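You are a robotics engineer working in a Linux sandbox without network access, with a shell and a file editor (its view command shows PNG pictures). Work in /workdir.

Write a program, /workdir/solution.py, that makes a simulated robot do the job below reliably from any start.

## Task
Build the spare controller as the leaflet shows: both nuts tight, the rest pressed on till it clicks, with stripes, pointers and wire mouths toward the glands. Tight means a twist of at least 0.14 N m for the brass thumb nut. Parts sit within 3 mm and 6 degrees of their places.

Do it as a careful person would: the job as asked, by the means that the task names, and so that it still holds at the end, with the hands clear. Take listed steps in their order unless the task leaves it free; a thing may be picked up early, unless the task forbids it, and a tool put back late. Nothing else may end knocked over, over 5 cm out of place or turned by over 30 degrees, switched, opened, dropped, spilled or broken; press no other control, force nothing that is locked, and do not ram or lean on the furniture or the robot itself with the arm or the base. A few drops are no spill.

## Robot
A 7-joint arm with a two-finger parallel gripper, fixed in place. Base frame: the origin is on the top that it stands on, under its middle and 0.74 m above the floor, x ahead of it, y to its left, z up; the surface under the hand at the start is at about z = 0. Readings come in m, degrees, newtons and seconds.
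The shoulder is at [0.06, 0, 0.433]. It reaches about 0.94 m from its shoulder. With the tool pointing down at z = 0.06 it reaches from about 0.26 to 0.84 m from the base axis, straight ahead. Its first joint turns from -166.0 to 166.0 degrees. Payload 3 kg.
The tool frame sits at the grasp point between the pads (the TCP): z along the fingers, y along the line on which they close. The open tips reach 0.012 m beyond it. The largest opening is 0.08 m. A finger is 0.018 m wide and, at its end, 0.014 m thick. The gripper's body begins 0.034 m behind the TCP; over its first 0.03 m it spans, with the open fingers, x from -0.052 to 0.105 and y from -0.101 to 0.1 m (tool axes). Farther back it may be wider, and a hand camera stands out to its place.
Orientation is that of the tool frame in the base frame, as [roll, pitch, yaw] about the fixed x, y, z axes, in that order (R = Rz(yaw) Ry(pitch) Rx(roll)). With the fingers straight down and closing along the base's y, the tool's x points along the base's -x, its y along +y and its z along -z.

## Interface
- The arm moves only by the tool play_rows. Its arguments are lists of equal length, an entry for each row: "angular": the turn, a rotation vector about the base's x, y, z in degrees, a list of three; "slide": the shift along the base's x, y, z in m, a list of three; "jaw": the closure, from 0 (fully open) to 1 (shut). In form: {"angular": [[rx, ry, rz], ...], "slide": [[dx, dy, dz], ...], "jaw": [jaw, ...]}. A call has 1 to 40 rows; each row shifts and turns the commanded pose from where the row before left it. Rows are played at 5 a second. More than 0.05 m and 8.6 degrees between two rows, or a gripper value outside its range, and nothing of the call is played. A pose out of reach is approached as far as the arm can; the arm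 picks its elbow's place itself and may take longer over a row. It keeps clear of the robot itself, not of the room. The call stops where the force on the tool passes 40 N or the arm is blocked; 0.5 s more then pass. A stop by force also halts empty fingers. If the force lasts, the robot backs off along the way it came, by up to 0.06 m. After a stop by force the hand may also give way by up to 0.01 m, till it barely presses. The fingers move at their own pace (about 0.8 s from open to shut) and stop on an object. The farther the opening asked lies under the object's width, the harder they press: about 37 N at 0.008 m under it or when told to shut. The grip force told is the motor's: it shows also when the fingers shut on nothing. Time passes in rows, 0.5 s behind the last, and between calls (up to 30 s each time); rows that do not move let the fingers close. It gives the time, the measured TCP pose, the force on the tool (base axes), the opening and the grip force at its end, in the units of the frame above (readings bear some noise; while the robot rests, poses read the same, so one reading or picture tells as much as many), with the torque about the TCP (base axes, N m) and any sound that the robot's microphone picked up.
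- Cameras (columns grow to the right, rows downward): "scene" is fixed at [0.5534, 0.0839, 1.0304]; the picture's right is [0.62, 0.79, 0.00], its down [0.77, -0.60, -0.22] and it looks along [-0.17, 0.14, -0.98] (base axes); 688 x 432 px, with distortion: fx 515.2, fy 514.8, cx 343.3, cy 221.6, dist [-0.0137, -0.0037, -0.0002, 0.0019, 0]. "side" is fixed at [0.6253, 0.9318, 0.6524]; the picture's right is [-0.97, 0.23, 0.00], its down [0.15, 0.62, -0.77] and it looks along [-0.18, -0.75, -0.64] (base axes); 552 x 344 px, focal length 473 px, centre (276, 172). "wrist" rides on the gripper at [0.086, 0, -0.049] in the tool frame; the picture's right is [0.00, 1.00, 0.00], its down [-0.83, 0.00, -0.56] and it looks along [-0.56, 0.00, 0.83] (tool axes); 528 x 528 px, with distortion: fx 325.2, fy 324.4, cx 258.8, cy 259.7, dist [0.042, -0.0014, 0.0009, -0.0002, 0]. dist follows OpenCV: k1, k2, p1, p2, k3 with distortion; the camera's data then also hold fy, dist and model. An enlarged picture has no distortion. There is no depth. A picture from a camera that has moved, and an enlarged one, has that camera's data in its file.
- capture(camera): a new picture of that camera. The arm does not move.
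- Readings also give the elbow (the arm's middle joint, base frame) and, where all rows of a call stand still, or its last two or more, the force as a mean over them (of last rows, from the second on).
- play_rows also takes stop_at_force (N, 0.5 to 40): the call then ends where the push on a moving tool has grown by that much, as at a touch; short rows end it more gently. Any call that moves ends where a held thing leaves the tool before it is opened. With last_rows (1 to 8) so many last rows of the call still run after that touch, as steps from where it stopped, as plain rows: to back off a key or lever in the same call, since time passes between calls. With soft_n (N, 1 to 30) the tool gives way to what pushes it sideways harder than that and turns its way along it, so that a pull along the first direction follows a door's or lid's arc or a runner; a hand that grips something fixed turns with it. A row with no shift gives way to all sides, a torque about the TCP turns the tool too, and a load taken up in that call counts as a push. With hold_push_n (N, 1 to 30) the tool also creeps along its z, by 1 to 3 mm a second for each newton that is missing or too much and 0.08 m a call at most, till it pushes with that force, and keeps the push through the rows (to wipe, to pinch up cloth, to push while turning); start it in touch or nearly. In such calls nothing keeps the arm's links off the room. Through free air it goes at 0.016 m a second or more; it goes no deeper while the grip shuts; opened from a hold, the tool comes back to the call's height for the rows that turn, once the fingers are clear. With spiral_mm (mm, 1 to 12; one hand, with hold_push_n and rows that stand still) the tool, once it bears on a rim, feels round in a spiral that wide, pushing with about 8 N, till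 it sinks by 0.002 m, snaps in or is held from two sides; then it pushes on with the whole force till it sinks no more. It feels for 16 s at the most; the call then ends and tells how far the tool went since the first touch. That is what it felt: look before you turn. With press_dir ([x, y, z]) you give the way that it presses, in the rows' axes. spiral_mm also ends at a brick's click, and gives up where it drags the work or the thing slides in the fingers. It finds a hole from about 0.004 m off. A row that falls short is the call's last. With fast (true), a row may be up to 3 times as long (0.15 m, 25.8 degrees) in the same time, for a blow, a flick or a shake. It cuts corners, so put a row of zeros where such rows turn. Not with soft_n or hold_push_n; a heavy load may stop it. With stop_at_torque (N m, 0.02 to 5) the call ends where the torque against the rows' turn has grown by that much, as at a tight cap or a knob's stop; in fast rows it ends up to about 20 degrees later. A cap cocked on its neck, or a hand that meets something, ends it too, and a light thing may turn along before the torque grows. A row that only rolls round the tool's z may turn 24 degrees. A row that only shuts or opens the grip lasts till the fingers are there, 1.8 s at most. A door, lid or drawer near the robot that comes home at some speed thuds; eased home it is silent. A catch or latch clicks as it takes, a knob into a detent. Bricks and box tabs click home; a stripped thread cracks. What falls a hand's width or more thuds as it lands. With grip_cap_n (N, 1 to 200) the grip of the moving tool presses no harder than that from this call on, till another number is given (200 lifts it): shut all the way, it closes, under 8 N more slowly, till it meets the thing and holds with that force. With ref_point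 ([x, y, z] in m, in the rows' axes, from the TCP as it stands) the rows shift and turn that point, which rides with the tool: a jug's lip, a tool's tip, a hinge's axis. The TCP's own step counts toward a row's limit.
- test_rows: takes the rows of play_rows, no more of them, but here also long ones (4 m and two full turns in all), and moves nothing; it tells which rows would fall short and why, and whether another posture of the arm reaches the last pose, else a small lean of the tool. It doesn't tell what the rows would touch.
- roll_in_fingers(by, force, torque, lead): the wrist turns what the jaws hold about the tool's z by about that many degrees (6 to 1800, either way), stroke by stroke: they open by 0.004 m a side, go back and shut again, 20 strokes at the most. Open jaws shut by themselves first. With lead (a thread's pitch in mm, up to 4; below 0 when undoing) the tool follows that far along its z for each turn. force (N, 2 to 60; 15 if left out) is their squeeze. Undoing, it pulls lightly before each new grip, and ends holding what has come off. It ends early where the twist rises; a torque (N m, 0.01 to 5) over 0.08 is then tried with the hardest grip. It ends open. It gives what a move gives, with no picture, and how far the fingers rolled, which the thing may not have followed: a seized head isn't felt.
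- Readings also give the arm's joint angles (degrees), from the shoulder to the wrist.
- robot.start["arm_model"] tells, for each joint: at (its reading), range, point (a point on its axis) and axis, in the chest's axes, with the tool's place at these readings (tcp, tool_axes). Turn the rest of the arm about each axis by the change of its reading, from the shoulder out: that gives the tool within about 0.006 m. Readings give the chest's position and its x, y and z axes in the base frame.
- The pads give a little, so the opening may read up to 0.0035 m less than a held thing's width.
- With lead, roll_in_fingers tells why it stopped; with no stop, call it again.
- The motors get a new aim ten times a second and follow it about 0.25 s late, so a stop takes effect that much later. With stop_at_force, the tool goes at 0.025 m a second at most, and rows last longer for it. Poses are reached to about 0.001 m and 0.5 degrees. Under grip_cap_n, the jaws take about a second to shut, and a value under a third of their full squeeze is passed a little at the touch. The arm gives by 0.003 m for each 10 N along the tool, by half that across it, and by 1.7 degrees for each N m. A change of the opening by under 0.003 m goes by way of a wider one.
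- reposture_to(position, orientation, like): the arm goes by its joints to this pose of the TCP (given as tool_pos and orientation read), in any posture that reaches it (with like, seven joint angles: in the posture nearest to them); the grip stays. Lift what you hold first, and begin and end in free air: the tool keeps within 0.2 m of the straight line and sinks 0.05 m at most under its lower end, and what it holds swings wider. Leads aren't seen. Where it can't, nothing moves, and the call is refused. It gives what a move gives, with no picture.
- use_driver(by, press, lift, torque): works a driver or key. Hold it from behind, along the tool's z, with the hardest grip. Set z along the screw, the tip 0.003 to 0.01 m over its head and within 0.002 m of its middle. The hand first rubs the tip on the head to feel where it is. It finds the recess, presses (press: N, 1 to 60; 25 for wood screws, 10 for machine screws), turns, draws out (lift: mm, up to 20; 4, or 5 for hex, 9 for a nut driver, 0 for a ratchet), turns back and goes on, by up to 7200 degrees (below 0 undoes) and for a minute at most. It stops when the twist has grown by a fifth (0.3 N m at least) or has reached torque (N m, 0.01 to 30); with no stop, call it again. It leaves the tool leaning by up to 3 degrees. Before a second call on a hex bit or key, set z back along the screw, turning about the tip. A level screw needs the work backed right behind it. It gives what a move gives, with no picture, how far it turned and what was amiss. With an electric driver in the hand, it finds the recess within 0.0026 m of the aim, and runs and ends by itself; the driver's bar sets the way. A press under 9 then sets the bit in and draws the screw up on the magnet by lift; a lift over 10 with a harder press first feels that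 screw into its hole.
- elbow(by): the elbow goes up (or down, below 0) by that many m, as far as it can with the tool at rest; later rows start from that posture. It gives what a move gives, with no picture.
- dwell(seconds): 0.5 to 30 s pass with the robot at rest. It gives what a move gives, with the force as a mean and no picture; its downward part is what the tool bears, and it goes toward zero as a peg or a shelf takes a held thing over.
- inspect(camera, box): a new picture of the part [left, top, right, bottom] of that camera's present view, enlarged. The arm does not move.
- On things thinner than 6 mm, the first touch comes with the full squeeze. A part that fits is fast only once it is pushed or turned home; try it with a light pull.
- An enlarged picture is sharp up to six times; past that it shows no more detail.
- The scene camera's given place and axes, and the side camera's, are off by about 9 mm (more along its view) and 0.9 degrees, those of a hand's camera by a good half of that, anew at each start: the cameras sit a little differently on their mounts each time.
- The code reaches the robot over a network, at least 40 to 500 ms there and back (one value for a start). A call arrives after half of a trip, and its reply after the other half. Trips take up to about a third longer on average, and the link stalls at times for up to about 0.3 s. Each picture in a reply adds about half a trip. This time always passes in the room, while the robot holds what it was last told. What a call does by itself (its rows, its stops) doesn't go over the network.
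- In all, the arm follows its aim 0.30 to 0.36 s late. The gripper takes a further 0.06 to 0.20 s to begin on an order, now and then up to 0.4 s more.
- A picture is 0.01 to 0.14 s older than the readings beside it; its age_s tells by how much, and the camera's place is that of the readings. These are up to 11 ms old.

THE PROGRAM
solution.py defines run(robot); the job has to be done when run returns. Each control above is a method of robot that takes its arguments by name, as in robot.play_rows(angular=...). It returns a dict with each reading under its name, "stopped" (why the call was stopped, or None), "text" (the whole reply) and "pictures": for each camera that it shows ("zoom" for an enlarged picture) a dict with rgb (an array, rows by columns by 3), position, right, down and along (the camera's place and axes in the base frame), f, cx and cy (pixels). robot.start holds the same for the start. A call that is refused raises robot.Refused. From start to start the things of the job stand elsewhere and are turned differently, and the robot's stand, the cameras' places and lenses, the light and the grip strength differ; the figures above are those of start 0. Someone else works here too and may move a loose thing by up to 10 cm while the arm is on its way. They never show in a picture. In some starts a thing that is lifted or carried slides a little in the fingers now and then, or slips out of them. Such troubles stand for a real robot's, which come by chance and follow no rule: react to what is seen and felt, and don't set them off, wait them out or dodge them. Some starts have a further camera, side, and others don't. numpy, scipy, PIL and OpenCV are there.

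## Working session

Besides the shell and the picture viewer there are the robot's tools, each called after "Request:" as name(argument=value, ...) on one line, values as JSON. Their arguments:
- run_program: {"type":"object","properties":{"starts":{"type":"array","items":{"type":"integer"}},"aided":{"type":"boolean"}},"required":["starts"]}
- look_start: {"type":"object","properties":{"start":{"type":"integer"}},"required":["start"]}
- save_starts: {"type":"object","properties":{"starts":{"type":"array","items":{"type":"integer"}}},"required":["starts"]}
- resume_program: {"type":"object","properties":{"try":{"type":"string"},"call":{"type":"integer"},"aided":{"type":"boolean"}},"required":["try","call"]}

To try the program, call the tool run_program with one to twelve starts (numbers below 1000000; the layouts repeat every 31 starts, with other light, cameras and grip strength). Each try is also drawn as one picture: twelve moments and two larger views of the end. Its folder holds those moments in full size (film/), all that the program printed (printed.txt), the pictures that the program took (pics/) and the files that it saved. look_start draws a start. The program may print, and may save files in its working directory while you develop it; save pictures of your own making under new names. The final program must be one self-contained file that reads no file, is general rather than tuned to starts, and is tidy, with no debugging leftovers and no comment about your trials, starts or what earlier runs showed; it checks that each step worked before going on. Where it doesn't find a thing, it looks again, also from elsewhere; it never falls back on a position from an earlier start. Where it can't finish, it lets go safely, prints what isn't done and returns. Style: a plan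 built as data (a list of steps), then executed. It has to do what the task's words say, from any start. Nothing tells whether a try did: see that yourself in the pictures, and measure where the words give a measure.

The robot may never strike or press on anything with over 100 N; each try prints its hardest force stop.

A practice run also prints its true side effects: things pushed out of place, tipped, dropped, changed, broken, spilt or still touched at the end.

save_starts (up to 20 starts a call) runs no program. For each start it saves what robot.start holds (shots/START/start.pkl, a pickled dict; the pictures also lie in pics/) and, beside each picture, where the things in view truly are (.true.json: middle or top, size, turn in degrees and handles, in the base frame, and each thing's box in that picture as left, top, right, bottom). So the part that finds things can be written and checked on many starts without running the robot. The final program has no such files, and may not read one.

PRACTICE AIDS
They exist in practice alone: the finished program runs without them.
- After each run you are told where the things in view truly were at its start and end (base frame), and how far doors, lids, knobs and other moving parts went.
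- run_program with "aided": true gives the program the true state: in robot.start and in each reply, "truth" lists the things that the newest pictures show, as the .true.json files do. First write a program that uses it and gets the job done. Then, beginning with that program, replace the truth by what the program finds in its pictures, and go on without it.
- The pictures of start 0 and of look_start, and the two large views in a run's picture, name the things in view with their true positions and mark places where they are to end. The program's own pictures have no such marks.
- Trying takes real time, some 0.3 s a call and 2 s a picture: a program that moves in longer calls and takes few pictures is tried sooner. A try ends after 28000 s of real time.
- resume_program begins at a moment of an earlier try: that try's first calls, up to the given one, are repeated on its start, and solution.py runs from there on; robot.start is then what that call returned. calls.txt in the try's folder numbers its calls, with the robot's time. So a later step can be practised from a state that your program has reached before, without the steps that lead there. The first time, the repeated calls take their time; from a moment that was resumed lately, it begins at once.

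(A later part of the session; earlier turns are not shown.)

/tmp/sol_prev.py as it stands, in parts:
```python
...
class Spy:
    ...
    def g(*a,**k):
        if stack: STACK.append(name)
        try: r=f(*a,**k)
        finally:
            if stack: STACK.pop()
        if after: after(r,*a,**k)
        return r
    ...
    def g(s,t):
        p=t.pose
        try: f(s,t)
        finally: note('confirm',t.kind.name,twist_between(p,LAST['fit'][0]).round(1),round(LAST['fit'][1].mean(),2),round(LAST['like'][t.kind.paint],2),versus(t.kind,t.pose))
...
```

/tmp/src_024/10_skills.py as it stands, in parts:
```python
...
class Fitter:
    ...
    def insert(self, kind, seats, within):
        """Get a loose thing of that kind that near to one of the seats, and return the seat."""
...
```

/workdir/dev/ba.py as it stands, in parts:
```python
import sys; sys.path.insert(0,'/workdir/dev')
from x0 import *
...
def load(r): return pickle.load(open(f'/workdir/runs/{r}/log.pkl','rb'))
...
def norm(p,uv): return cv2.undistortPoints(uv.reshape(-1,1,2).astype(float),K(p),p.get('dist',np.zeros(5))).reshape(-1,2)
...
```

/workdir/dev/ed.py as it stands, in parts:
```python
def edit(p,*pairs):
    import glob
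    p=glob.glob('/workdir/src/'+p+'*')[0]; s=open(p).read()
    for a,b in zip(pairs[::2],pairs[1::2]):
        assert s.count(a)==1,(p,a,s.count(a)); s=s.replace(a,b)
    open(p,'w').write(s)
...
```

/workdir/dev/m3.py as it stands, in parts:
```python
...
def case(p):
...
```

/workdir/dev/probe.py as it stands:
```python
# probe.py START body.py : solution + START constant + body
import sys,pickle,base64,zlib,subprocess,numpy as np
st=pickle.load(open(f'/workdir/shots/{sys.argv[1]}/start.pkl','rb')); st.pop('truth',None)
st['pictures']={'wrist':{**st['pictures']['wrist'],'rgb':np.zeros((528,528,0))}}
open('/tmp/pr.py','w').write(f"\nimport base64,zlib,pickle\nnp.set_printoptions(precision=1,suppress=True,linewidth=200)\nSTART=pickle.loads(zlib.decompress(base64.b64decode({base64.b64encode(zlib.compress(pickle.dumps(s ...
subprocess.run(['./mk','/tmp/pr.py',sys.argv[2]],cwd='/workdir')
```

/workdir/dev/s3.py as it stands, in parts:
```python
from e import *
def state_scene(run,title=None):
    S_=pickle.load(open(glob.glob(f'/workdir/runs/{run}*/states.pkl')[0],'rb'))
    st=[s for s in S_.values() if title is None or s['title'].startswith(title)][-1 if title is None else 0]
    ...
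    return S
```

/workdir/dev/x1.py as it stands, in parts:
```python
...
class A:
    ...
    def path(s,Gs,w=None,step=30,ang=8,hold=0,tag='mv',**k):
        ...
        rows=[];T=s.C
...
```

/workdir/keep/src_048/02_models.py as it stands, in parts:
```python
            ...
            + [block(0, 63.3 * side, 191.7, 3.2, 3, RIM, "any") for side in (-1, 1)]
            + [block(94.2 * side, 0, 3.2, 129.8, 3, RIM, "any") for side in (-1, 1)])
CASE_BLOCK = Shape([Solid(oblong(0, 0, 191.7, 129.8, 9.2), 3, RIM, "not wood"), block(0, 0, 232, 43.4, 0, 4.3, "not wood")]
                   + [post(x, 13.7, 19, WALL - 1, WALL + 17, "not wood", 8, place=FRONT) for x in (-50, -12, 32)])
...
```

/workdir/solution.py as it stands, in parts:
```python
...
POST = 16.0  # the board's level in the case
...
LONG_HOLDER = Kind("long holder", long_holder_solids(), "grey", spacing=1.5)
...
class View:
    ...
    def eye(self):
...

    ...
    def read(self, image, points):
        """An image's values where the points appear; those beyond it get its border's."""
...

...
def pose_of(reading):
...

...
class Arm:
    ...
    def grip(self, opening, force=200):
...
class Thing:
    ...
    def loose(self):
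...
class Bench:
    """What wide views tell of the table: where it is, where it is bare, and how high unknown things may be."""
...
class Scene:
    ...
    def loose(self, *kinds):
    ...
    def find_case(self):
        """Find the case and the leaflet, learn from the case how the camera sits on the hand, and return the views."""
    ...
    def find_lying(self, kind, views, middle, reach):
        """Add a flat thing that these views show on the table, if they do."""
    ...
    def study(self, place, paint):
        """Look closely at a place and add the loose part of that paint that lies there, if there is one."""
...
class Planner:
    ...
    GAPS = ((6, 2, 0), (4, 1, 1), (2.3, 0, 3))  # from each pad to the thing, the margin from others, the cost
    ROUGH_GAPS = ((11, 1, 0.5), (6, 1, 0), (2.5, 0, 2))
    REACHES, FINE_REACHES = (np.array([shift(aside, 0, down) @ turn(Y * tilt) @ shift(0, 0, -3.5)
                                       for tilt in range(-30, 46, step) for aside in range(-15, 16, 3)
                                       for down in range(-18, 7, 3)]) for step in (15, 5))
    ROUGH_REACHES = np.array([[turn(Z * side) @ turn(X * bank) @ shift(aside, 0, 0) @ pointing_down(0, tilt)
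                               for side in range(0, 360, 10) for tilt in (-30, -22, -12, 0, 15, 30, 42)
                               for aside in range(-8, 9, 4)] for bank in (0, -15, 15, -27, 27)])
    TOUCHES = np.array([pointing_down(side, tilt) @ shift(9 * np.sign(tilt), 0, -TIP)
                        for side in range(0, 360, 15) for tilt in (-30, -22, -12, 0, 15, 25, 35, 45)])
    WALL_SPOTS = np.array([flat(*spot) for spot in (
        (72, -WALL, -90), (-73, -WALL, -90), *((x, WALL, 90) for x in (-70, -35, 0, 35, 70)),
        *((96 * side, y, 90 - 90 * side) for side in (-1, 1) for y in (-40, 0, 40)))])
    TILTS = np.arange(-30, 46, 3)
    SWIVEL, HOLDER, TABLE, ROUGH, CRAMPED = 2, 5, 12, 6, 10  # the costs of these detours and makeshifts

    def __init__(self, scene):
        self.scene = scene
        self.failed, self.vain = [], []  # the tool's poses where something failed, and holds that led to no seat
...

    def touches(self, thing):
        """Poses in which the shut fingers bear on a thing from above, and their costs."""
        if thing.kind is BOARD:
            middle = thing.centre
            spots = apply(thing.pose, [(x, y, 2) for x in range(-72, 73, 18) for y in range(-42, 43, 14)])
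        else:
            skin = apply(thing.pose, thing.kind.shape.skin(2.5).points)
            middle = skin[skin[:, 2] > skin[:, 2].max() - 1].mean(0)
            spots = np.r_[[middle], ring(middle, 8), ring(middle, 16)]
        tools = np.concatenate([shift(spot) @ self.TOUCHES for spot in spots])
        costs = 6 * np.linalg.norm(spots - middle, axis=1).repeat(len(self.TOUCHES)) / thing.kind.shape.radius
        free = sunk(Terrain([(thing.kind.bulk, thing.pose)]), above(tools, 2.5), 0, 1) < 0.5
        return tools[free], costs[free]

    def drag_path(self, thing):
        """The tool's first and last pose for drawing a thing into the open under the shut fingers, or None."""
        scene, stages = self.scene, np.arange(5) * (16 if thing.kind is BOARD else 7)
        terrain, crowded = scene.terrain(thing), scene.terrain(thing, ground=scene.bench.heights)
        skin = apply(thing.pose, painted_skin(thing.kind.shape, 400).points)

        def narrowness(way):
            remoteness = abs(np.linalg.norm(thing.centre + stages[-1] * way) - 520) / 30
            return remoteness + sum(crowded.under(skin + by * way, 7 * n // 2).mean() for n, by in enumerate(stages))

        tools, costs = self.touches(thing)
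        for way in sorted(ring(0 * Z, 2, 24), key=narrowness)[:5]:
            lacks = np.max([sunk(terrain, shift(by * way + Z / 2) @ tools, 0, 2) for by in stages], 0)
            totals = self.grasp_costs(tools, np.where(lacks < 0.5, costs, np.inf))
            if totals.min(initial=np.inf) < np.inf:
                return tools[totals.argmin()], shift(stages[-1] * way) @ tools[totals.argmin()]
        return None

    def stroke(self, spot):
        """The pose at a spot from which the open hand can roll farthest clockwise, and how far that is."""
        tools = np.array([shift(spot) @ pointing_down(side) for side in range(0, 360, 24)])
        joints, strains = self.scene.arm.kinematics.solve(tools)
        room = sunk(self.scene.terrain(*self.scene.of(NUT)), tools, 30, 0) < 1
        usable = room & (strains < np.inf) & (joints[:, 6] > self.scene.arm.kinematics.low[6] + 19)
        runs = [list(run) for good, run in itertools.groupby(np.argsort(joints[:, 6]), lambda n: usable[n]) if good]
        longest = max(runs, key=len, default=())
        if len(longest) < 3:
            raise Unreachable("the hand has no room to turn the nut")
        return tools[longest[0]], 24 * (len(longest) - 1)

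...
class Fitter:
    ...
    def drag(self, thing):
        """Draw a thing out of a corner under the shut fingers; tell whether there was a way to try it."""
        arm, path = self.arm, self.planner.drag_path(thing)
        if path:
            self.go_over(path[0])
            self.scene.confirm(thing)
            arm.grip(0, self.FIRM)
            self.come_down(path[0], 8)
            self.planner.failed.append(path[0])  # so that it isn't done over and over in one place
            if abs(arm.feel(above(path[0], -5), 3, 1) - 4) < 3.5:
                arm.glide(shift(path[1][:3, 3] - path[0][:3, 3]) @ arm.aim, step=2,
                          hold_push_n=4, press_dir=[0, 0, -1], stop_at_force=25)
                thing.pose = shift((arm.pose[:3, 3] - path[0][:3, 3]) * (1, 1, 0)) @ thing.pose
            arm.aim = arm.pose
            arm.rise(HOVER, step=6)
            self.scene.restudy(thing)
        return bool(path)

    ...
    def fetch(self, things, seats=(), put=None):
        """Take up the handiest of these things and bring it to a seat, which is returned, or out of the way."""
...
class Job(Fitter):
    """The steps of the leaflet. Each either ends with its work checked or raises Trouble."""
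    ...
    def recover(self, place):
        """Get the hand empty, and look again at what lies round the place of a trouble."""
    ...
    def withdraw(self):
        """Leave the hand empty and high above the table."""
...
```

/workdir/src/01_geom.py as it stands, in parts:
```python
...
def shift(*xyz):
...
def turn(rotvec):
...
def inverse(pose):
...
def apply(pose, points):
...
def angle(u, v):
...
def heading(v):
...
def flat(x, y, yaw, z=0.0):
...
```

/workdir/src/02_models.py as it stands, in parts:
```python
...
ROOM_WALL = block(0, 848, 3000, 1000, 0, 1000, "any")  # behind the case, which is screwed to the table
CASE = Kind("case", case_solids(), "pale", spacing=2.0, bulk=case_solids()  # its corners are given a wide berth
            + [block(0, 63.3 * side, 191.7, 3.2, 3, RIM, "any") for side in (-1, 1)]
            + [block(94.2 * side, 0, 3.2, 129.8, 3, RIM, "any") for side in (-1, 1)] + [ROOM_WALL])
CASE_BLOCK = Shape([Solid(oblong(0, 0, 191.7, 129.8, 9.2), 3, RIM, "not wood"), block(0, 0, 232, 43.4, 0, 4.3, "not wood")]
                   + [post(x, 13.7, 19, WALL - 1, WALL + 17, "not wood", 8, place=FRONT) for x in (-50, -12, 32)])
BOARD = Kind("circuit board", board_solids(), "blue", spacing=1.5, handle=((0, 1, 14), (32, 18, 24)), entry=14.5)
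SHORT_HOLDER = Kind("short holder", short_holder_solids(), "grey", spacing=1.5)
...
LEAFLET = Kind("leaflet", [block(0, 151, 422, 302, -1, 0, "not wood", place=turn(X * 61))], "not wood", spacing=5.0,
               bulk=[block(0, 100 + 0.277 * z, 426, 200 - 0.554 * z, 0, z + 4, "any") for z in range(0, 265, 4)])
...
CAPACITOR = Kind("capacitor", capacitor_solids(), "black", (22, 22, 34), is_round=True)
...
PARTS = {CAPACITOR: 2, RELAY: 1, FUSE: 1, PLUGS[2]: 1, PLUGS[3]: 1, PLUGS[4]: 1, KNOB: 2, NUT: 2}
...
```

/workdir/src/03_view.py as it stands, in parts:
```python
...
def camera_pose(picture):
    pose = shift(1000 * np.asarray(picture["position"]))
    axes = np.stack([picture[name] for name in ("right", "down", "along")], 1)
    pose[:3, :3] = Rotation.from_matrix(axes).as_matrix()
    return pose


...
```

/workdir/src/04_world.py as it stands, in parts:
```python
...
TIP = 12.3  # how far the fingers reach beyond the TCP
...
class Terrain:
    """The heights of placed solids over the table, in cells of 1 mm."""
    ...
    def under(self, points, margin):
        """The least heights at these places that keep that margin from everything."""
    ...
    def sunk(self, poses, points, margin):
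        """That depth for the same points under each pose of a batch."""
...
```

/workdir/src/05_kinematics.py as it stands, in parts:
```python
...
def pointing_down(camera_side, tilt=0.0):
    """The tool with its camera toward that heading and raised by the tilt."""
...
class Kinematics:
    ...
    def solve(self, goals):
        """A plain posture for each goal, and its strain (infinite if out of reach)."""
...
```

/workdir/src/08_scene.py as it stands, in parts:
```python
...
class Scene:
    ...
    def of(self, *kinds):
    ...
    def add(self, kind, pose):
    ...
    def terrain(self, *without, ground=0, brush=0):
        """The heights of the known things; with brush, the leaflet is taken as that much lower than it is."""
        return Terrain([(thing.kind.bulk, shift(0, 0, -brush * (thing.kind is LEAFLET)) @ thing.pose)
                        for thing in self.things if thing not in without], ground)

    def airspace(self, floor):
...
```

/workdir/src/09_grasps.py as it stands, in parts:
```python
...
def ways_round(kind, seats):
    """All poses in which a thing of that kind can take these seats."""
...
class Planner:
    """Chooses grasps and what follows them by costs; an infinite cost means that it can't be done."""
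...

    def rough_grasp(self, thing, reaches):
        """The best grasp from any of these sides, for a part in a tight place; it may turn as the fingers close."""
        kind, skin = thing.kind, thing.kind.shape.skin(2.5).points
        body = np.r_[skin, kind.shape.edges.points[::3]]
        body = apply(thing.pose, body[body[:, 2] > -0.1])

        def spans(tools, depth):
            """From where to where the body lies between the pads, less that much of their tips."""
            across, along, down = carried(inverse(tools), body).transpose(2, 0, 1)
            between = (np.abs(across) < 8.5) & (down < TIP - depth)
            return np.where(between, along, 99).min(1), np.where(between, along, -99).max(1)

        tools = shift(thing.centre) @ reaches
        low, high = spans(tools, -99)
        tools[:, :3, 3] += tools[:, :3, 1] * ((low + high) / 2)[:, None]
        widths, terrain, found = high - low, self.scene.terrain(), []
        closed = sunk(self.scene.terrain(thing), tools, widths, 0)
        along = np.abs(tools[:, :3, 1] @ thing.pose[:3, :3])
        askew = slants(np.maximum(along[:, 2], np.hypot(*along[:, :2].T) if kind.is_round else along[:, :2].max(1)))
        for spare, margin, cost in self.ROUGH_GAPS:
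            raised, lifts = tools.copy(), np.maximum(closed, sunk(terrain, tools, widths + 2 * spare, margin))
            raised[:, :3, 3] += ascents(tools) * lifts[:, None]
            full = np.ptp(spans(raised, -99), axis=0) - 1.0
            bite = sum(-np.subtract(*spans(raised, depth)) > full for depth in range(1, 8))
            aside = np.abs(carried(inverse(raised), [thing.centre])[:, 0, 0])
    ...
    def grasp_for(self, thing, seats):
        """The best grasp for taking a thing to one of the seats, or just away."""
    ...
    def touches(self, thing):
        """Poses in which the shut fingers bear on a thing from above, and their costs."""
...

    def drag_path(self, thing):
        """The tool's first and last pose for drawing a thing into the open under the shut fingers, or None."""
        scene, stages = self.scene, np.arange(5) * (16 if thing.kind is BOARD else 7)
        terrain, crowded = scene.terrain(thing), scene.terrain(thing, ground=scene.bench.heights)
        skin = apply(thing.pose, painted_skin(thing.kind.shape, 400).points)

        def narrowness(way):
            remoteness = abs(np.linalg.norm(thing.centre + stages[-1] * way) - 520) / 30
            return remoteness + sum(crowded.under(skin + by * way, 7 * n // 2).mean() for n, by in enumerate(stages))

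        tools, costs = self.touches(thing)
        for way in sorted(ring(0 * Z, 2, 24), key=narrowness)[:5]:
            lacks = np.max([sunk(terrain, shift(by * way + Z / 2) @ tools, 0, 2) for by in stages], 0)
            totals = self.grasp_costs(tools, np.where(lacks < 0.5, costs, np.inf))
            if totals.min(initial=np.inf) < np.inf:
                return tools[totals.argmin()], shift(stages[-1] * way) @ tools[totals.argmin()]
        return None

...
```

View /tmp/p.png

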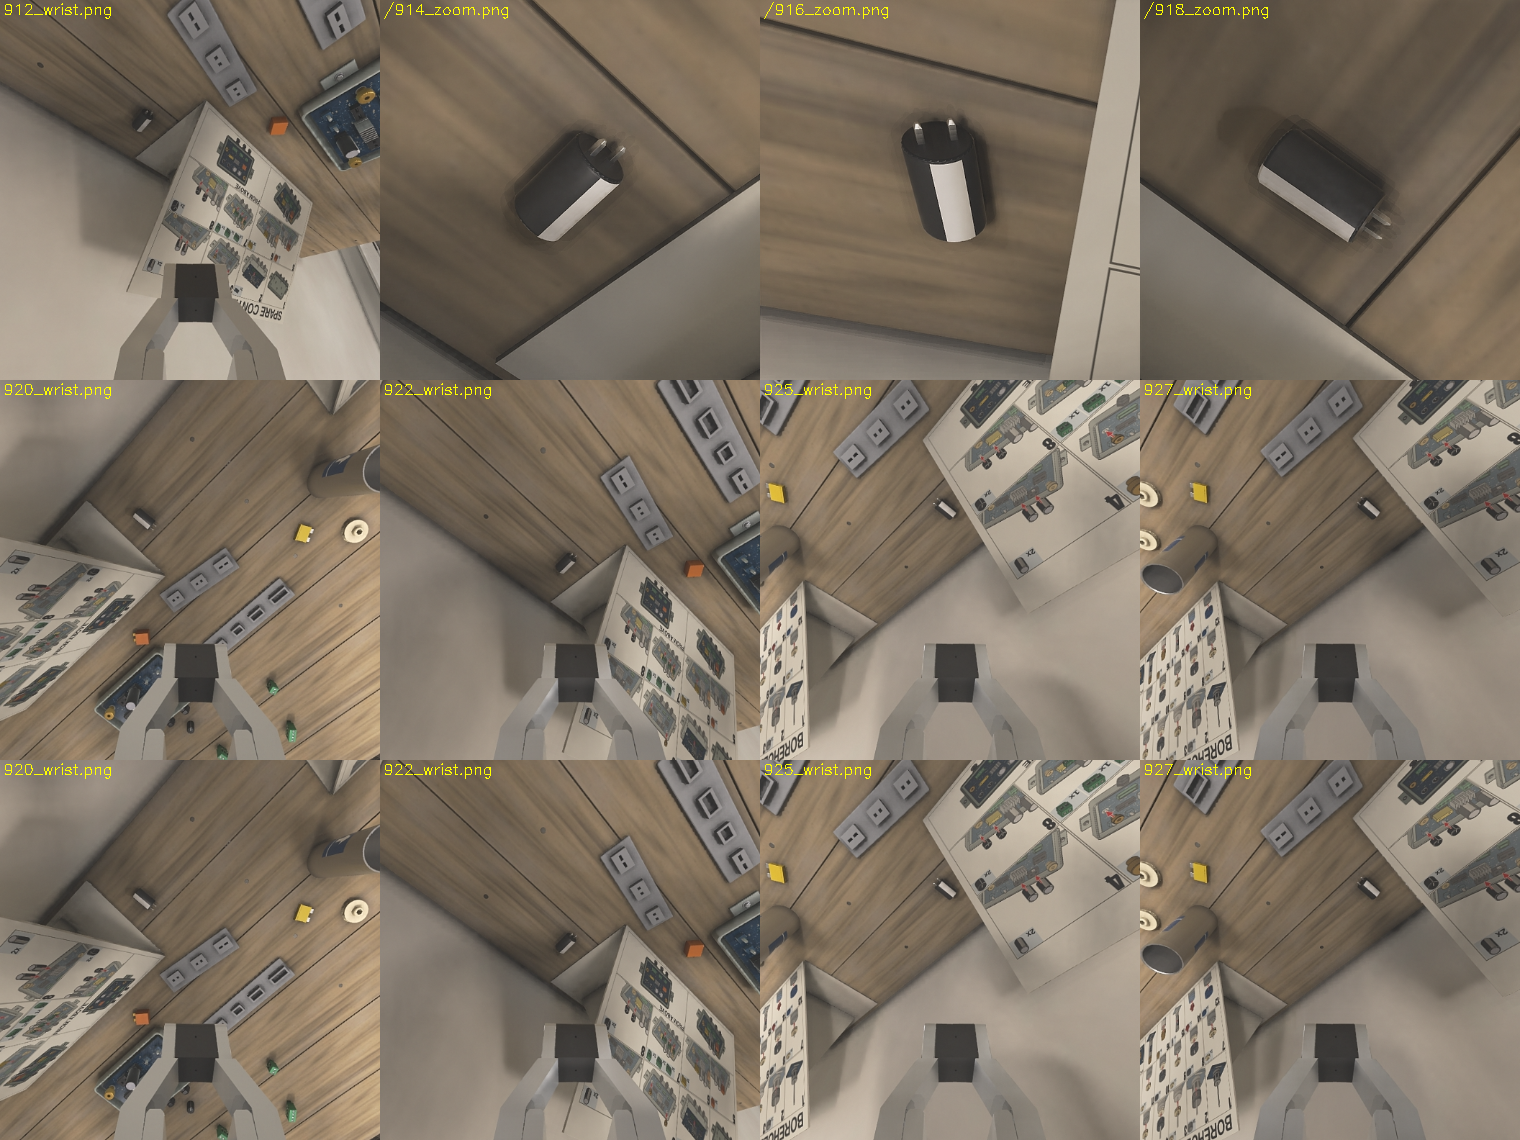

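```bash
cd /workdir && nproc && python3 - <<'E'
import sys; sys.path.insert(0,'/workdir/dev'); from ed import *
edit('02',''' for side in (-1, 1)] + [ROOM_WALL])
''',''' for side in (-1, 1)])
''')
edit('08','''        """The heights of the known things; with brush, the leaflet is taken as that much lower than it is."""
        return Terrain([(thing.kind.bulk, shift(0, 0, -brush * (thing.kind is LEAFLET)) @ thing.pose)
                        for thing in self.things if thing not in without], ground)
''','''        """The heights of the known things; brush thins the margins that are kept from the leaflet and the room's wall."""
        walls = [([ROOM_WALL], case.pose @ shift(0, brush / 2, 0)) for case in self.of(CASE)]
        return Terrain(walls + [(thing.kind.bulk, shift(0, 0, -brush * (thing.kind is LEAFLET)) @ thing.pose)
                                for thing in self.things if thing not in without], ground)
''')
edit('09','''    def rough_grasp(self, thing, reaches):''','''    def rough_grasp(self, thing, reaches, brush=0):''',
'''high - low, self.scene.terrain(), []
        closed = sunk(self.scene.terrain(thing), tools, widths, 0)''','''high - low, self.scene.terrain(brush=brush), []
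        closed = sunk(self.scene.terrain(thing, brush=brush), tools, widths, 0)''',
'''    def drag_path(self, thing):''','''    def drag_path(self, thing, brush=0):''',
'''terrain, crowded = scene.terrain(thing), scene''','''terrain, crowded = scene.terrain(thing, brush=brush), scene''')
E
cd dev; export OMP_NUM_THREADS=1; cat > n5.py <<'E'
from s3 import *
S=state_scene('031_start107','board'); S.things=[t for t in S.things if t.kind not in PARTS]; L=S.of(LEAFLET)[0]; Pn=Planner(S)
S.of(SHORT_HOLDER)[0].pose=flat(706,-83,-53)
p=shift(819,13,11)@turn(Z*-40)@turn(X*-90)@shift(-CAPACITOR.shape.middle); t=S.add(CAPACITOR,p); print(t.centre,p[:3,2])
def sh(tag,f):
    t0=time.time(); g=f()
    if g.cost<np.inf:
        T=t.pose@inverse(g.hold.pose); print(tag,round(g.cost,1),'slant',round(angle(-T[:3,2],Z)),'side',round(heading(T[:3,0])),'w',round(float(g.hold.width)),g.spare,S.arm.kinematics.solve([T])[0].round(),round(time.time()-t0,1),flush=True)
    else: print(tag,'inf',round(time.time()-t0,1),flush=True)
sh('all',lambda: Pn.grasp_for(t,ways_round(CAPACITOR,())))
for b in (0,16,24):
    for k,R in enumerate(Pn.ROUGH_REACHES): sh((b,k),lambda: Pn.rough_grasp(t,R,b))
T0=Pn.TOUCHES
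for bank in (0,15,-15):
  Planner.TOUCHES=np.array([turn(Z*side)@turn(X*bank)@pointing_down(0, tilt) @ shift(9 * np.sign(tilt), -14*np.sign(bank), -TIP) for side in range(0, 360, 15) for tilt in (-30, -22, -12, 0, 15, 25, 35, 45)])
  for b in (0,16,24):
    t0=time.time(); r=Pn.drag_path(t,b); print('drag',bank,b,len(Pn.touches(t)[0]),r and (r[0][:3,3].round(),(r[1]-r[0])[:3,3].round(),round(angle(-r[0][:3,2],Z)),round(heading(r[0][:3,0]))),round(time.time()-t0,1),flush=True)
E
timeout 280 python3 n5.py
```

```text
2
[821.35  15.8   10.87] [0.64 0.77 0.  ]
all inf 2.7
(0, 0) inf 0.2
(0, 1) inf 0.2
(0, 2) inf 0.2
(0, 3) inf 0.2
(0, 4) inf 0.2
(16, 0) inf 0.2
(16, 1) inf 0.2
(16, 2) inf 0.2
(16, 3) inf 0.2
(16, 4) inf 0.2
(24, 0) inf 0.2
(24, 1) inf 0.2
(24, 2) inf 0.2
(24, 3) inf 0.2
(24, 4) inf 0.2
drag 0 0 4800 None 1.3
drag 0 16 4800 None 1.3
drag 0 24 4800 None 1.3
drag 15 0 4800 None 1.3
drag 15 16 4800 (array([830.,  12.,  40.]), array([-24., -14.,   0.]), 33, -67) 0.4
drag 15 24 4800 (array([832.,  17.,  40.]), array([-24., -14.,   0.]), 33, -67) 0.4
drag -15 0 4800 None 1.3
drag -15 16 4800 None 1.4
drag -15 24 4800 None 1.4
```

```bash
cd /workdir/dev; export OMP_NUM_THREADS=1; cat > n6.py <<'E'
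from s3 import *
import collections
rng=np.random.default_rng(int(sys.argv[1])); C=collections.Counter(); t0=time.time(); T0=Planner.TOUCHES
TB=np.array([turn(Z*side)@turn(X*bank)@pointing_down(0, tilt) @ shift(9 * np.sign(tilt), -14*np.sign(bank), -TIP) for bank in (15,-15) for side in range(0, 360, 15) for tilt in (-30, -22, -12, 0, 15, 25, 35, 45)])
SS=[state_scene(r,'board') for r in sys.argv[2:]]
while time.time()-t0<150:
    k=rng.integers(len(SS)); S=SS[k]; S.things=[t for t in S.things if t.kind not in PARTS and t.kind is not BOARD]; L=S.of(LEAFLET)[0]; Pn=Planner(S)
    x,y=rng.choice([-1,1])*rng.uniform(225,330),rng.uniform(10,185)
    p=L.pose@shift(x,y,11)@turn(Z*rng.uniform(0,360))@turn(X*-90)@shift(-CAPACITOR.centre)
    if S.terrain().under(apply(p,CAPACITOR.shape.corners),0).max()>1: continue
    t=S.add(CAPACITOR,p); Planner.TOUCHES=T0
    if Pn.grasp_for(t,ways_round(CAPACITOR,())).cost<np.inf: r='grasp'
    elif Pn.drag_path(t): r='drag'
    else:
        r='none'+' R'*any(Pn.rough_grasp(t,R,20).cost<np.inf for R in Pn.ROUGH_REACHES)+' D'*bool(Pn.drag_path(t,20)); Planner.TOUCHES=TB
        r+=' B'*bool(Pn.drag_path(t,20)); print(round(x),round(y),round(np.linalg.norm(t.centre)),r,end=' | ',flush=True)
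    C[r]+=1
print('\n',C)
E
(timeout 250 python3 n6.py 1 031_start107 035_start128 > /tmp/a.txt 2>&1 &  timeout 250 python3 n6.py 2 035_start130 033_start117 > /tmp/b.txt 2>&1; wait); cat /tmp/a.txt /tmp/b.txt
```

```text
-269 155 650 none | 254 95 817 none B | 301 105 883 none | 307 117 870 none B | 315 114 873 none B | 269 113 841 none | 322 155 907 none | 251 144 851 none | -258 131 627 none | -269 126 622 none | 313 137 888 none | 306 148 892 none | 321 131 915 none | 257 79 833 none | 265 77 837 none B | 
 Counter({'grasp': 22, 'none': 11, 'none B': 4, 'drag': 1})
-256 152 950 none | -294 108 955 none | -295 84 942 none | -279 166 977 none | -322 92 969 none | -236 45 871 none D B | 287 161 626 none | 289 155 666 none | -229 133 918 none | -244 116 918 none | -312 27 917 none | -290 98 946 none | 285 118 586 none B | 249 131 612 none | -256 172 965 none | -257 117 929 none | 
 Counter({'none': 14, 'grasp': 7, 'none D B': 1, 'none B': 1})
```

```bash
cd /workdir && python3 - <<'E'
import glob,json,numpy as np,os,cv2
ims=[]
for f in sorted(glob.glob('runs/051_start200/pics/*zoom.json')):
    n=int(os.path.basename(f).split('_')[0])
    if not (460<n<487 or 530<n<812): continue
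    j=json.load(open(f)); P=np.array(j['position'])*1000; R=np.array([j['right'],j['down'],j['along']])
    im=cv2.imread(f[:-4]+'png'); h,w=im.shape[:2]
    d=R.T@np.array([(w/2-j['cx'])/j['f'],(h/2-j['cy'])/j['f'],1]); T=P-d*(P[2]-10)/d[2]
    im=cv2.resize(im,(220,220),interpolation=cv2.INTER_AREA); cv2.putText(im,f"{n} {P.round().astype(int)}",(3,12),0,.4,(0,255,255),1); cv2.putText(im,f"at {T[:2].round().astype(int)}",(3,214),0,.4,(0,255,255),1); ims.append(im)
ims+=[ims[0]*0]*(-len(ims)%8)
cv2.imwrite('/tmp/p.png',np.vstack([np.hstack(ims[i:i+8]) for i in range(0,len(ims),8)]))
E
sed -n '625,740p' runs/051_start200/calls.txt | awk '{printf "%s:%s:%s ",$1,$2,substr($4,1,4)}'
```

```text
625:1647.9:play 626:1648.4:capt 627:1653.0:play 628:1653.5:capt 629:1656.3:play 630:1656.7:capt 631:1659.5:play 632:1662.9:play 633:1663.4:insp 634:1666.6:play 635:1671.0:play 636:1672.7:play 637:1674.5:play 638:1676.4:play 639:1683.0:play 640:1685.4:play 641:1687.0:play 642:1690.3:play 643:1690.8:insp 644:1693.6:play 645:1694.1:capt 646:1697.7:play 647:1698.1:capt 648:1701.7:play 649:1702.2:capt 650:1705.1:play 651:1705.6:insp 652:1709.2:play 653:1709.6:insp 654:1715.0:play 655:1717.6:repo 656:1718.1:insp 657:1720.8:play 658:1726.4:play 659:1732.0:play 660:1734.2:repo 661:1734.7:insp 662:1737.8:play 663:1742.4:play 664:1744.0:play 665:1745.7:play 666:1747.7:play 667:1752.0:play 668:1752.4:insp 669:1757.4:play 670:1758.9:play 671:1761.0:play 672:1766.1:play 673:1768.2:play 674:1770.5:play 675:1771.0:insp 676:1773.5:play 677:1776.1:repo 678:1776.5:insp 679:1781.3:play 680:1783.3:play 681:1788.5:play 682:1790.5:play 683:1792.6:play 684:1793.1:insp 685:1795.4:play 686:1798.8:play 687:1799.2:insp 688:1804.0:play 689:1804.5:insp 690:1807.5:play 691:1807.9:insp 692:1813.1:play 693:1814.9:play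 694:1817.0:play 695:1817.4:insp 696:1821.0:play 697:1823.0:repo 698:1823.5:insp 699:1831.1:play 700:1833.3:repo 701:1833.7:insp 702:1836.6:play 703:1837.0:capt 704:1840.7:play 705:1841.1:capt 706:1846.5:play 707:1847.0:capt 708:1849.9:play 709:1852.0:repo 710:1852.4:insp 711:1855.2:play 712:1855.7:insp 713:1861.1:play 714:1861.6:insp 715:1867.9:play 716:1868.4:capt 717:1873.0:play 718:1873.5:capt 719:1878.9:play 720:1881.0:repo 721:1881.4:capt 722:1884.4:play 723:1884.9:capt 724:1892.5:play 725:1893.0:insp 726:1896.8:play 727:1897.2:insp 728:1902.9:play 729:1903.3:insp 730:1909.8:play 731:1910.3:capt 732:1914.9:play 733:1915.3:capt 734:1919.2:play 735:1919.6:capt 736:1928.7:play 737:1930.9:repo 738:1931.4:capt 739:1938.6:play 740:1939.1:insp 
```

View /tmp/p.png

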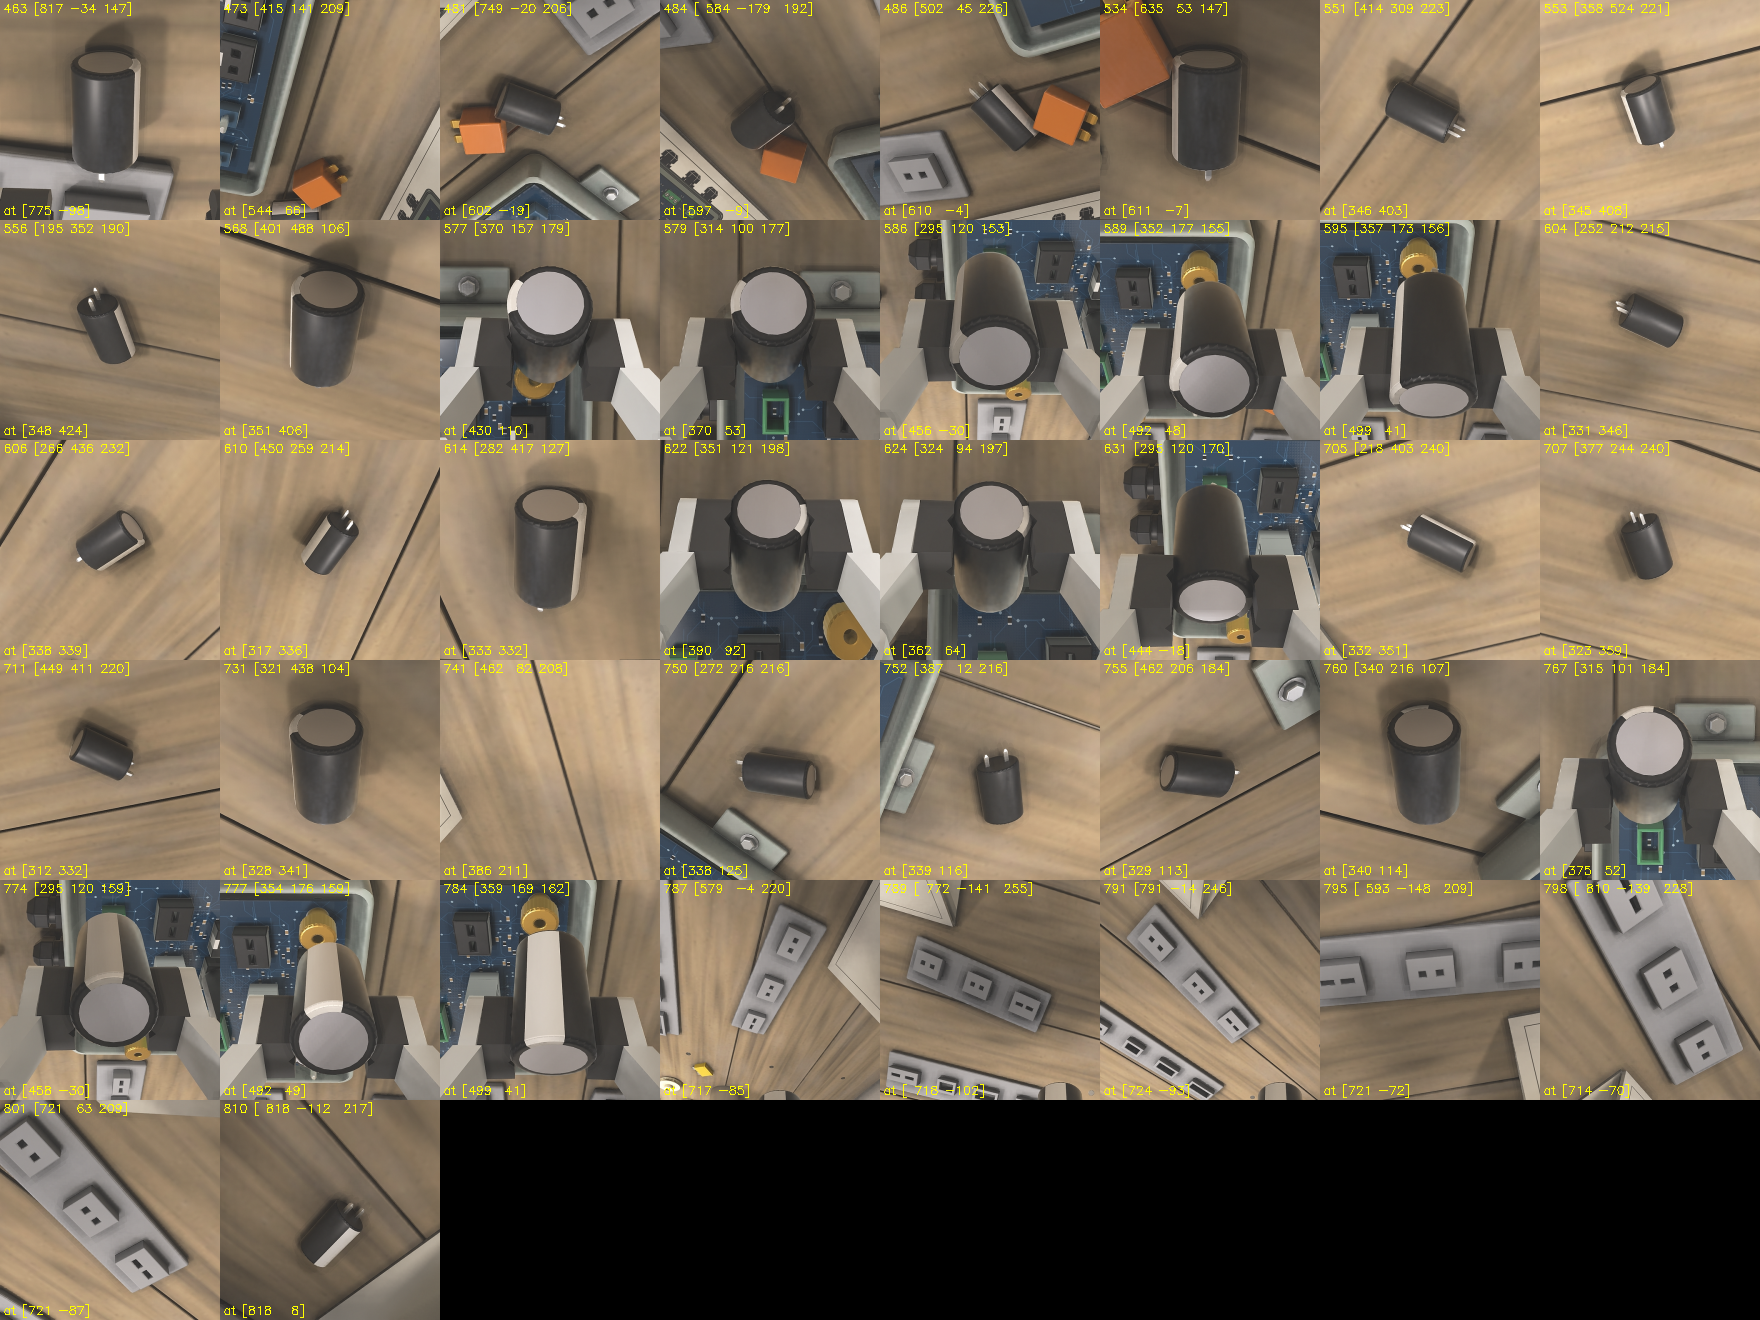

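```bash
cd /workdir/dev; export OMP_NUM_THREADS=1; sed -n '430,615p' ../runs/051_start200/calls.txt | awk '{printf "%s:%d:%s ",$1,$2,substr($4,1,2)}'; cat > n7.py <<'E'
from s3 import *
import json
S=state_scene('031_start107','board'); K=S.arm.kinematics; print(K.low,K.high)
for n in (436,444,455,507,513,516,518,534,577,579,586,589,595,622,624,631,767,774,777,784,787,789,791):
    j=json.load(open(f'/workdir/runs/051_start200/pics/{n}_zoom.json')); T=camera_pose(j)@inverse(S.arm.mount); q,s=K.solve([T])
    print(n,apply(inverse(S.case.pose),T[:3,3]).round(),'side',round(heading(T[:3,0])),'tilt',round(np.degrees(np.arcsin(T[2,0]))),q[0].round(),s.round(1))
E
python3 n7.py; grep -c "can't get there" ../runs/04[4-9]*/printed.txt ../runs/05*/printed.txt | grep -v ":0"
```

```text
430:1120:in 431:1125:pl 432:1125:ca 433:1130:pl 434:1130:ca 435:1133:pl 436:1133:ca 437:1138:pl 438:1138:ca 439:1141:pl 440:1147:pl 441:1147:in 442:1151:pl 443:1152:pl 444:1157:pl 445:1159:pl 446:1160:pl 447:1162:pl 448:1170:pl 449:1173:re 450:1174:in 451:1179:pl 452:1181:pl 453:1188:pl 454:1190:pl 455:1192:pl 456:1192:in 457:1195:pl 458:1197:re 459:1198:in 460:1200:pl 461:1200:in 462:1204:pl 463:1207:pl 464:1216:pl 465:1218:pl 466:1221:pl 467:1223:pl 468:1224:pl 469:1226:pl 470:1227:in 471:1232:pl 472:1232:in 473:1234:pl 474:1239:pl 475:1244:pl 476:1245:in 477:1248:pl 478:1250:pl 479:1254:pl 480:1256:pl 481:1257:pl 482:1259:pl 483:1267:pl 484:1274:pl 485:1276:re 486:1280:pl 487:1283:pl 488:1285:pl 489:1287:pl 490:1289:pl 491:1291:pl 492:1295:pl 493:1295:in 494:1298:pl 495:1299:in 496:1305:pl 497:1306:in 498:1311:pl 499:1312:ca 500:1316:pl 501:1317:ca 502:1321:pl 503:1322:ca 504:1325:pl 505:1325:ca 506:1328:pl 507:1334:pl 508:1340:pl 509:1341:in 510:1344:pl 511:1348:pl 512:1350:pl 513:1352:pl 514:1354:pl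 515:1360:pl 516:1366:pl 517:1368:re 518:1369:in 519:1371:pl 520:1372:in 521:1377:pl 522:1379:pl 523:1384:pl 524:1386:pl 525:1388:pl 526:1389:in 527:1391:pl 528:1394:re 529:1394:in 530:1399:pl 531:1401:pl 532:1406:pl 533:1408:pl 534:1410:pl 535:1411:in 536:1418:pl 537:1422:pl 538:1425:pl 539:1427:pl 540:1430:pl 541:1431:pl 542:1433:pl 543:1437:pl 544:1438:in 545:1442:pl 546:1442:in 547:1448:pl 548:1451:re 549:1451:in 550:1454:pl 551:1462:pl 552:1464:re 553:1465:in 554:1468:pl 555:1470:pl 556:1474:pl 557:1476:pl 558:1478:pl 559:1479:pl 560:1484:pl 561:1484:in 562:1487:pl 563:1487:in 564:1492:pl 565:1493:pl 566:1495:pl 567:1502:pl 568:1503:pl 569:1505:pl 570:1506:in 571:1512:pl 572:1514:re 573:1516:re 574:1518:re 575:1521:pl 576:1523:re 577:1525:re 578:1528:pl 579:1530:re 580:1532:re 581:1535:pl 582:1536:re 583:1538:re 584:1539:re 585:1542:pl 586:1544:re 587:1546:re 588:1549:pl 589:1551:re 590:1552:re 591:1555:pl 592:1557:re 593:1559:re 594:1562:pl 595:1564:re 596:1565:re 597:1568:pl 598:1570:re 599:1572:re 600:1581:pl 601:1585:pl 602:1588:pl 603:1589:pl 604:1591:pl 605:1593:pl 606:1595:pl 607:1599:pl 608:1600:in 609:1602:pl 610:1603:in 611:1609:pl 612:1612:re 613:1612:in 614:1619:pl 615:1621:re [-158.  -93. -158.   10. -158.  -24. -199.] [158.  93. 158. 170. 158. 170. 109.]
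436 [-112.   -1.   91.] side 135 tilt 35 [  6.  26.   2. 147.  45.  39.  10.] [0.7]
444 [-99.  -3. 101.] side 135 tilt 23 [ 10.  21.   3. 152.  44.  26.  14.] [0.8]
455 [-271.  181.  164.] side -30 tilt 0 [  45.   19.    0.  142.   -0.   20. -104.] [0.]
507 [-72. -91. 103.] side -135 tilt 45 [ 13.  26.  -2. 147. -29.  51.  -6.] [0.5]
513 [-71. -67. 117.] side -135 tilt 0 [  3.  16.   0. 170.  -1.  -6. -41.] [1.]
516 [-36.  36. 114.] side -120 tilt 1 [ 10.  22.  -1. 152.  -3.   7. -48.] [0.1]
518 [ -6.  36. 117.] side -120 tilt 4 [  8.  23.  -2. 148. -12.  12. -42.] [0.3]
534 [125.  85.  77.] side 66 tilt 15 [ -6.  39.   5. 123.  38.  18.  75.] [0.9]
577 [-110.   39.   93.] side 135 tilt 30 [ 11.  26.   3. 144.  45.  35.  15.] [0.8]
579 [-110.  -42.   91.] side 135 tilt 30 [  4.  23.   3. 154.  46.  32.   6.] [0.8]
586 [-101.  -41.  104.] side 135 tilt 0 [ 12.  20.  -0. 168.   1.  -8.  56.] [0.9]
589 [-101.   39.  106.] side 135 tilt 0 [ 19.  22.  -0. 157.  -0.   1.  64.] [0.]
595 [-94.  40. 107.] side 135 tilt 0 [ 18.  22.  -0. 157.  -0.   1.  63.] [0.]
622 [-122.   -1.  103.] side 135 tilt 45 [  3.  27.   2. 144.  43.  50.  10.] [0.7]
624 [-121.  -39.  101.] side 135 tilt 45 [ -1.  25.   2. 148.  42.  49.   7.] [0.7]
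631 [-101.  -41.  120.] side 135 tilt 0 [ 12.  15.  -0. 170.   1.  -4.  56.] [1.]
767 [-109.  -41.   98.] side 135 tilt 30 [  5.  21.   2. 154.  45.  32.   7.] [0.7]
774 [-100.  -41.  110.] side 135 tilt 0 [ 12.  18.  -0. 169.   1.  -7.  56.] [0.9]
777 [-99.  40. 110.] side 135 tilt 0 [ 18.  21.   0. 157.   0.   2.  63.] [0.]
784 [-90.  39. 113.] side 135 tilt 0 [ 16.  21.   0. 157.   0.   2.  62.] [0.]
787 [196.  97. 203.] side 150 tilt -20 [ -3.  26.  -4. 126. -32.  11.  54.] [0.8]
789 [351.  50. 180.] side 60 tilt 20 [-21.  45.   2.  91.  27.  43.  81.] [0.5]
791 [320. 153. 197.] side 90 tilt 0 [-8. 50. -0. 78. -0. 52. 83.] [0.]
../runs/051_start200/printed.txt:3
```

```bash
cd /workdir && python3 - <<'E'
import sys; sys.path.insert(0,'/workdir/dev'); from ed import *
edit('09','''    def rough_grasp(self, thing, reaches, brush=0):''','''    def rough_grasp(self, thing, reaches):''',
'''high - low, self.scene.terrain(brush=brush), []
        closed = sunk(self.scene.terrain(thing, brush=brush), tools, widths, 0)''','''high - low, self.scene.terrain(), []
        closed = sunk(self.scene.terrain(thing), tools, widths, 0)''',
'''    def drag_path(self, thing, brush=0):''','''    def drag_path(self, thing, stances, brush):''',
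'''    TOUCHES = np.array([pointing_down(side, tilt) @ shift(9 * np.sign(tilt), 0, -TIP)
                        for side in range(0, 360, 15) for tilt in (-30, -22, -12, 0, 15, 25, 35, 45)])
''','''    STANCES = np.array([[turn(Z * side) @ turn(X * bank) @ pointing_down(0, tilt)  # on the lowest edge of the shut tips
                         @ shift(9 * np.sign(tilt), -14 * np.sign(bank), -TIP)
                         for side in range(0, 360, 15) for tilt in (-30, -22, -12, 0, 15, 25, 35, 45)]
                        for bank in (0, -15, 15)])
''',
'''    def touches(self, thing):''','''    def touches(self, thing, stances):''',
'''shift(spot) @ self.TOUCHES for''','''shift(spot) @ stances for''',
'''self.touches(thing)''','''self.touches(thing, stances)''',
'''    def stroke(self, spot):''','''    def drag_for(self, thing):
        """The drag for a thing, or None. Only at need is the hand banked and its margin from the leaflet thinned."""
        paths = (self.drag_path(thing, stances, brush) for brush in (0, 16) for stances in self.STANCES)
        return next(filter(None, paths), None)

    def stroke(self, spot):''')
edit('10','self.planner.drag_path(thing)','self.planner.drag_for(thing)')
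E
cat > dev/nook.py <<'E'

def run(robot):
    class R:
        start={**robot.start,'arm_model':START['arm_model'],'chest position':START['chest position'],'pictures':{'wrist':START['pictures']['wrist']}}
        Refused=robot.Refused
        def __getattr__(s,name):
            def call(**k):
                r=getattr(robot,name)(**k)
                if LOUD and name not in('capture','inspect'): print(name,len(k.get('jaw',())),pose_of(r)[:3,3],np.round(r['joint angles']),r['contact_force'],r['gripper_width'],(r['stopped'] or '')[:70],'OOR'*('out of reach' in r['text']))
                return r
            return call
    global LOUD; LOUD=False
    job=Job(R()); S=job.scene
    S.mount=job.arm.mount=inverse(pose_of(START))@camera_pose(START['pictures']['wrist'])
    job.arm.grip(80)
    views=S.find_case(); S.add(BOARD,S.case.pose@shift(0,0,POST)).seat=np.eye(4)
    for k in (LONG_HOLDER,SHORT_HOLDER): S.find_lying(k,views,S.case.centre,750)
    S.bench=Bench(views,S.things); del views
    print([(t.kind.name,t.centre) for t in S.things]); S.study(np.array([819.,13,15]),'black'); LOUD=True
    for _ in range(5):
        c=S.loose(CAPACITOR); print('CAP',[t.centre for t in c])
        if not c or np.linalg.norm(c[0].centre)<650: break
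        try: job.fetch(c)
        except Trouble as e: print('TROUBLE',e); job.recover(e.place)
    job.withdraw()
E
./mk && cp solution.py keep/solution_052.py; diff solution.py keep/solution_051.py; grep -n "1855\|1861" runs/051_start200/calls.txt
```

```text
319c319
<             + [block(94.2 * side, 0, 3.2, 129.8, 3, RIM, "any") for side in (-1, 1)])
---
>             + [block(94.2 * side, 0, 3.2, 129.8, 3, RIM, "any") for side in (-1, 1)] + [ROOM_WALL])
1333,1336c1333,1335
<         """The heights of the known things; brush thins the margins that are kept from the leaflet and the room's wall."""
<         walls = [([ROOM_WALL], case.pose @ shift(0, brush / 2, 0)) for case in self.of(CASE)]
<         return Terrain(walls + [(thing.kind.bulk, shift(0, 0, -brush * (thing.kind is LEAFLET)) @ thing.pose)
<                                 for thing in self.things if thing not in without], ground)
---
>         """The heights of the known things; with brush, the leaflet is taken as that much lower than it is."""
>         return Terrain([(thing.kind.bulk, shift(0, 0, -brush * (thing.kind is LEAFLET)) @ thing.pose)
>                         for thing in self.things if thing not in without], ground)
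1667,1670c1666,1667
<     STANCES = np.array([[turn(Z * side) @ turn(X * bank) @ pointing_down(0, tilt)  # on the lowest edge of the shut tips
<                          @ shift(9 * np.sign(tilt), -14 * np.sign(bank), -TIP)
<                          for side in range(0, 360, 15) for tilt in (-30, -22, -12, 0, 15, 25, 35, 45)]
<                         for bank in (0, -15, 15)])
---
>     TOUCHES = np.array([pointing_down(side, tilt) @ shift(9 * np.sign(tilt), 0, -TIP)
>                         for side in range(0, 360, 15) for tilt in (-30, -22, -12, 0, 15, 25, 35, 45)])
1874c1871
<     def touches(self, thing, stances):
---
>     def touches(self, thing):
1883c1880
<         tools = np.concatenate([shift(spot) @ stances for spot in spots])
---
>         tools = np.concatenate([shift(spot) @ self.TOUCHES for spot in spots])
1888c1885
<     def drag_path(self, thing, stances, brush):
---
>     def drag_path(self, thing):
1891c1888
<         terrain, crowded = scene.terrain(thing, brush=brush), scene.terrain(thing, ground=scene.bench.heights)
---
>         terrain, crowded = scene.terrain(thing), scene.terrain(thing, ground=scene.bench.heights)
1898c1895
<         tools, costs = self.touches(thing, stances)
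---
>         tools, costs = self.touches(thing)
1906,1910d1902
<     def drag_for(self, thing):
<         """The drag for a thing, or None. Only at need is the hand banked and its margin from the leaflet thinned."""
<         paths = (self.drag_path(thing, stances, brush) for brush in (0, 16) for stances in self.STANCES)
<         return next(filter(None, paths), None)
< 
2047c2039
<         arm, path = self.arm, self.planner.drag_for(thing)
---
>         arm, path = self.arm, self.planner.drag_path(thing)
711:711 1855.2 s play_rows
712:712 1855.7 s inspect
713:713 1861.1 s play_rows
714:714 1861.6 s inspect
```

Request:
save_starts(starts=[200])

```text
shots/200: start.pkl, pics/000_scene.true.json, pics/000_wrist.true.json, pics/000_side.true.json
```

```bash
cd /workdir && python3 dev/probe.py 200 dev/nook.py && python3 -c "import ast;ast.parse(open('solution.py').read())" && echo ok
```

```text
ok
```

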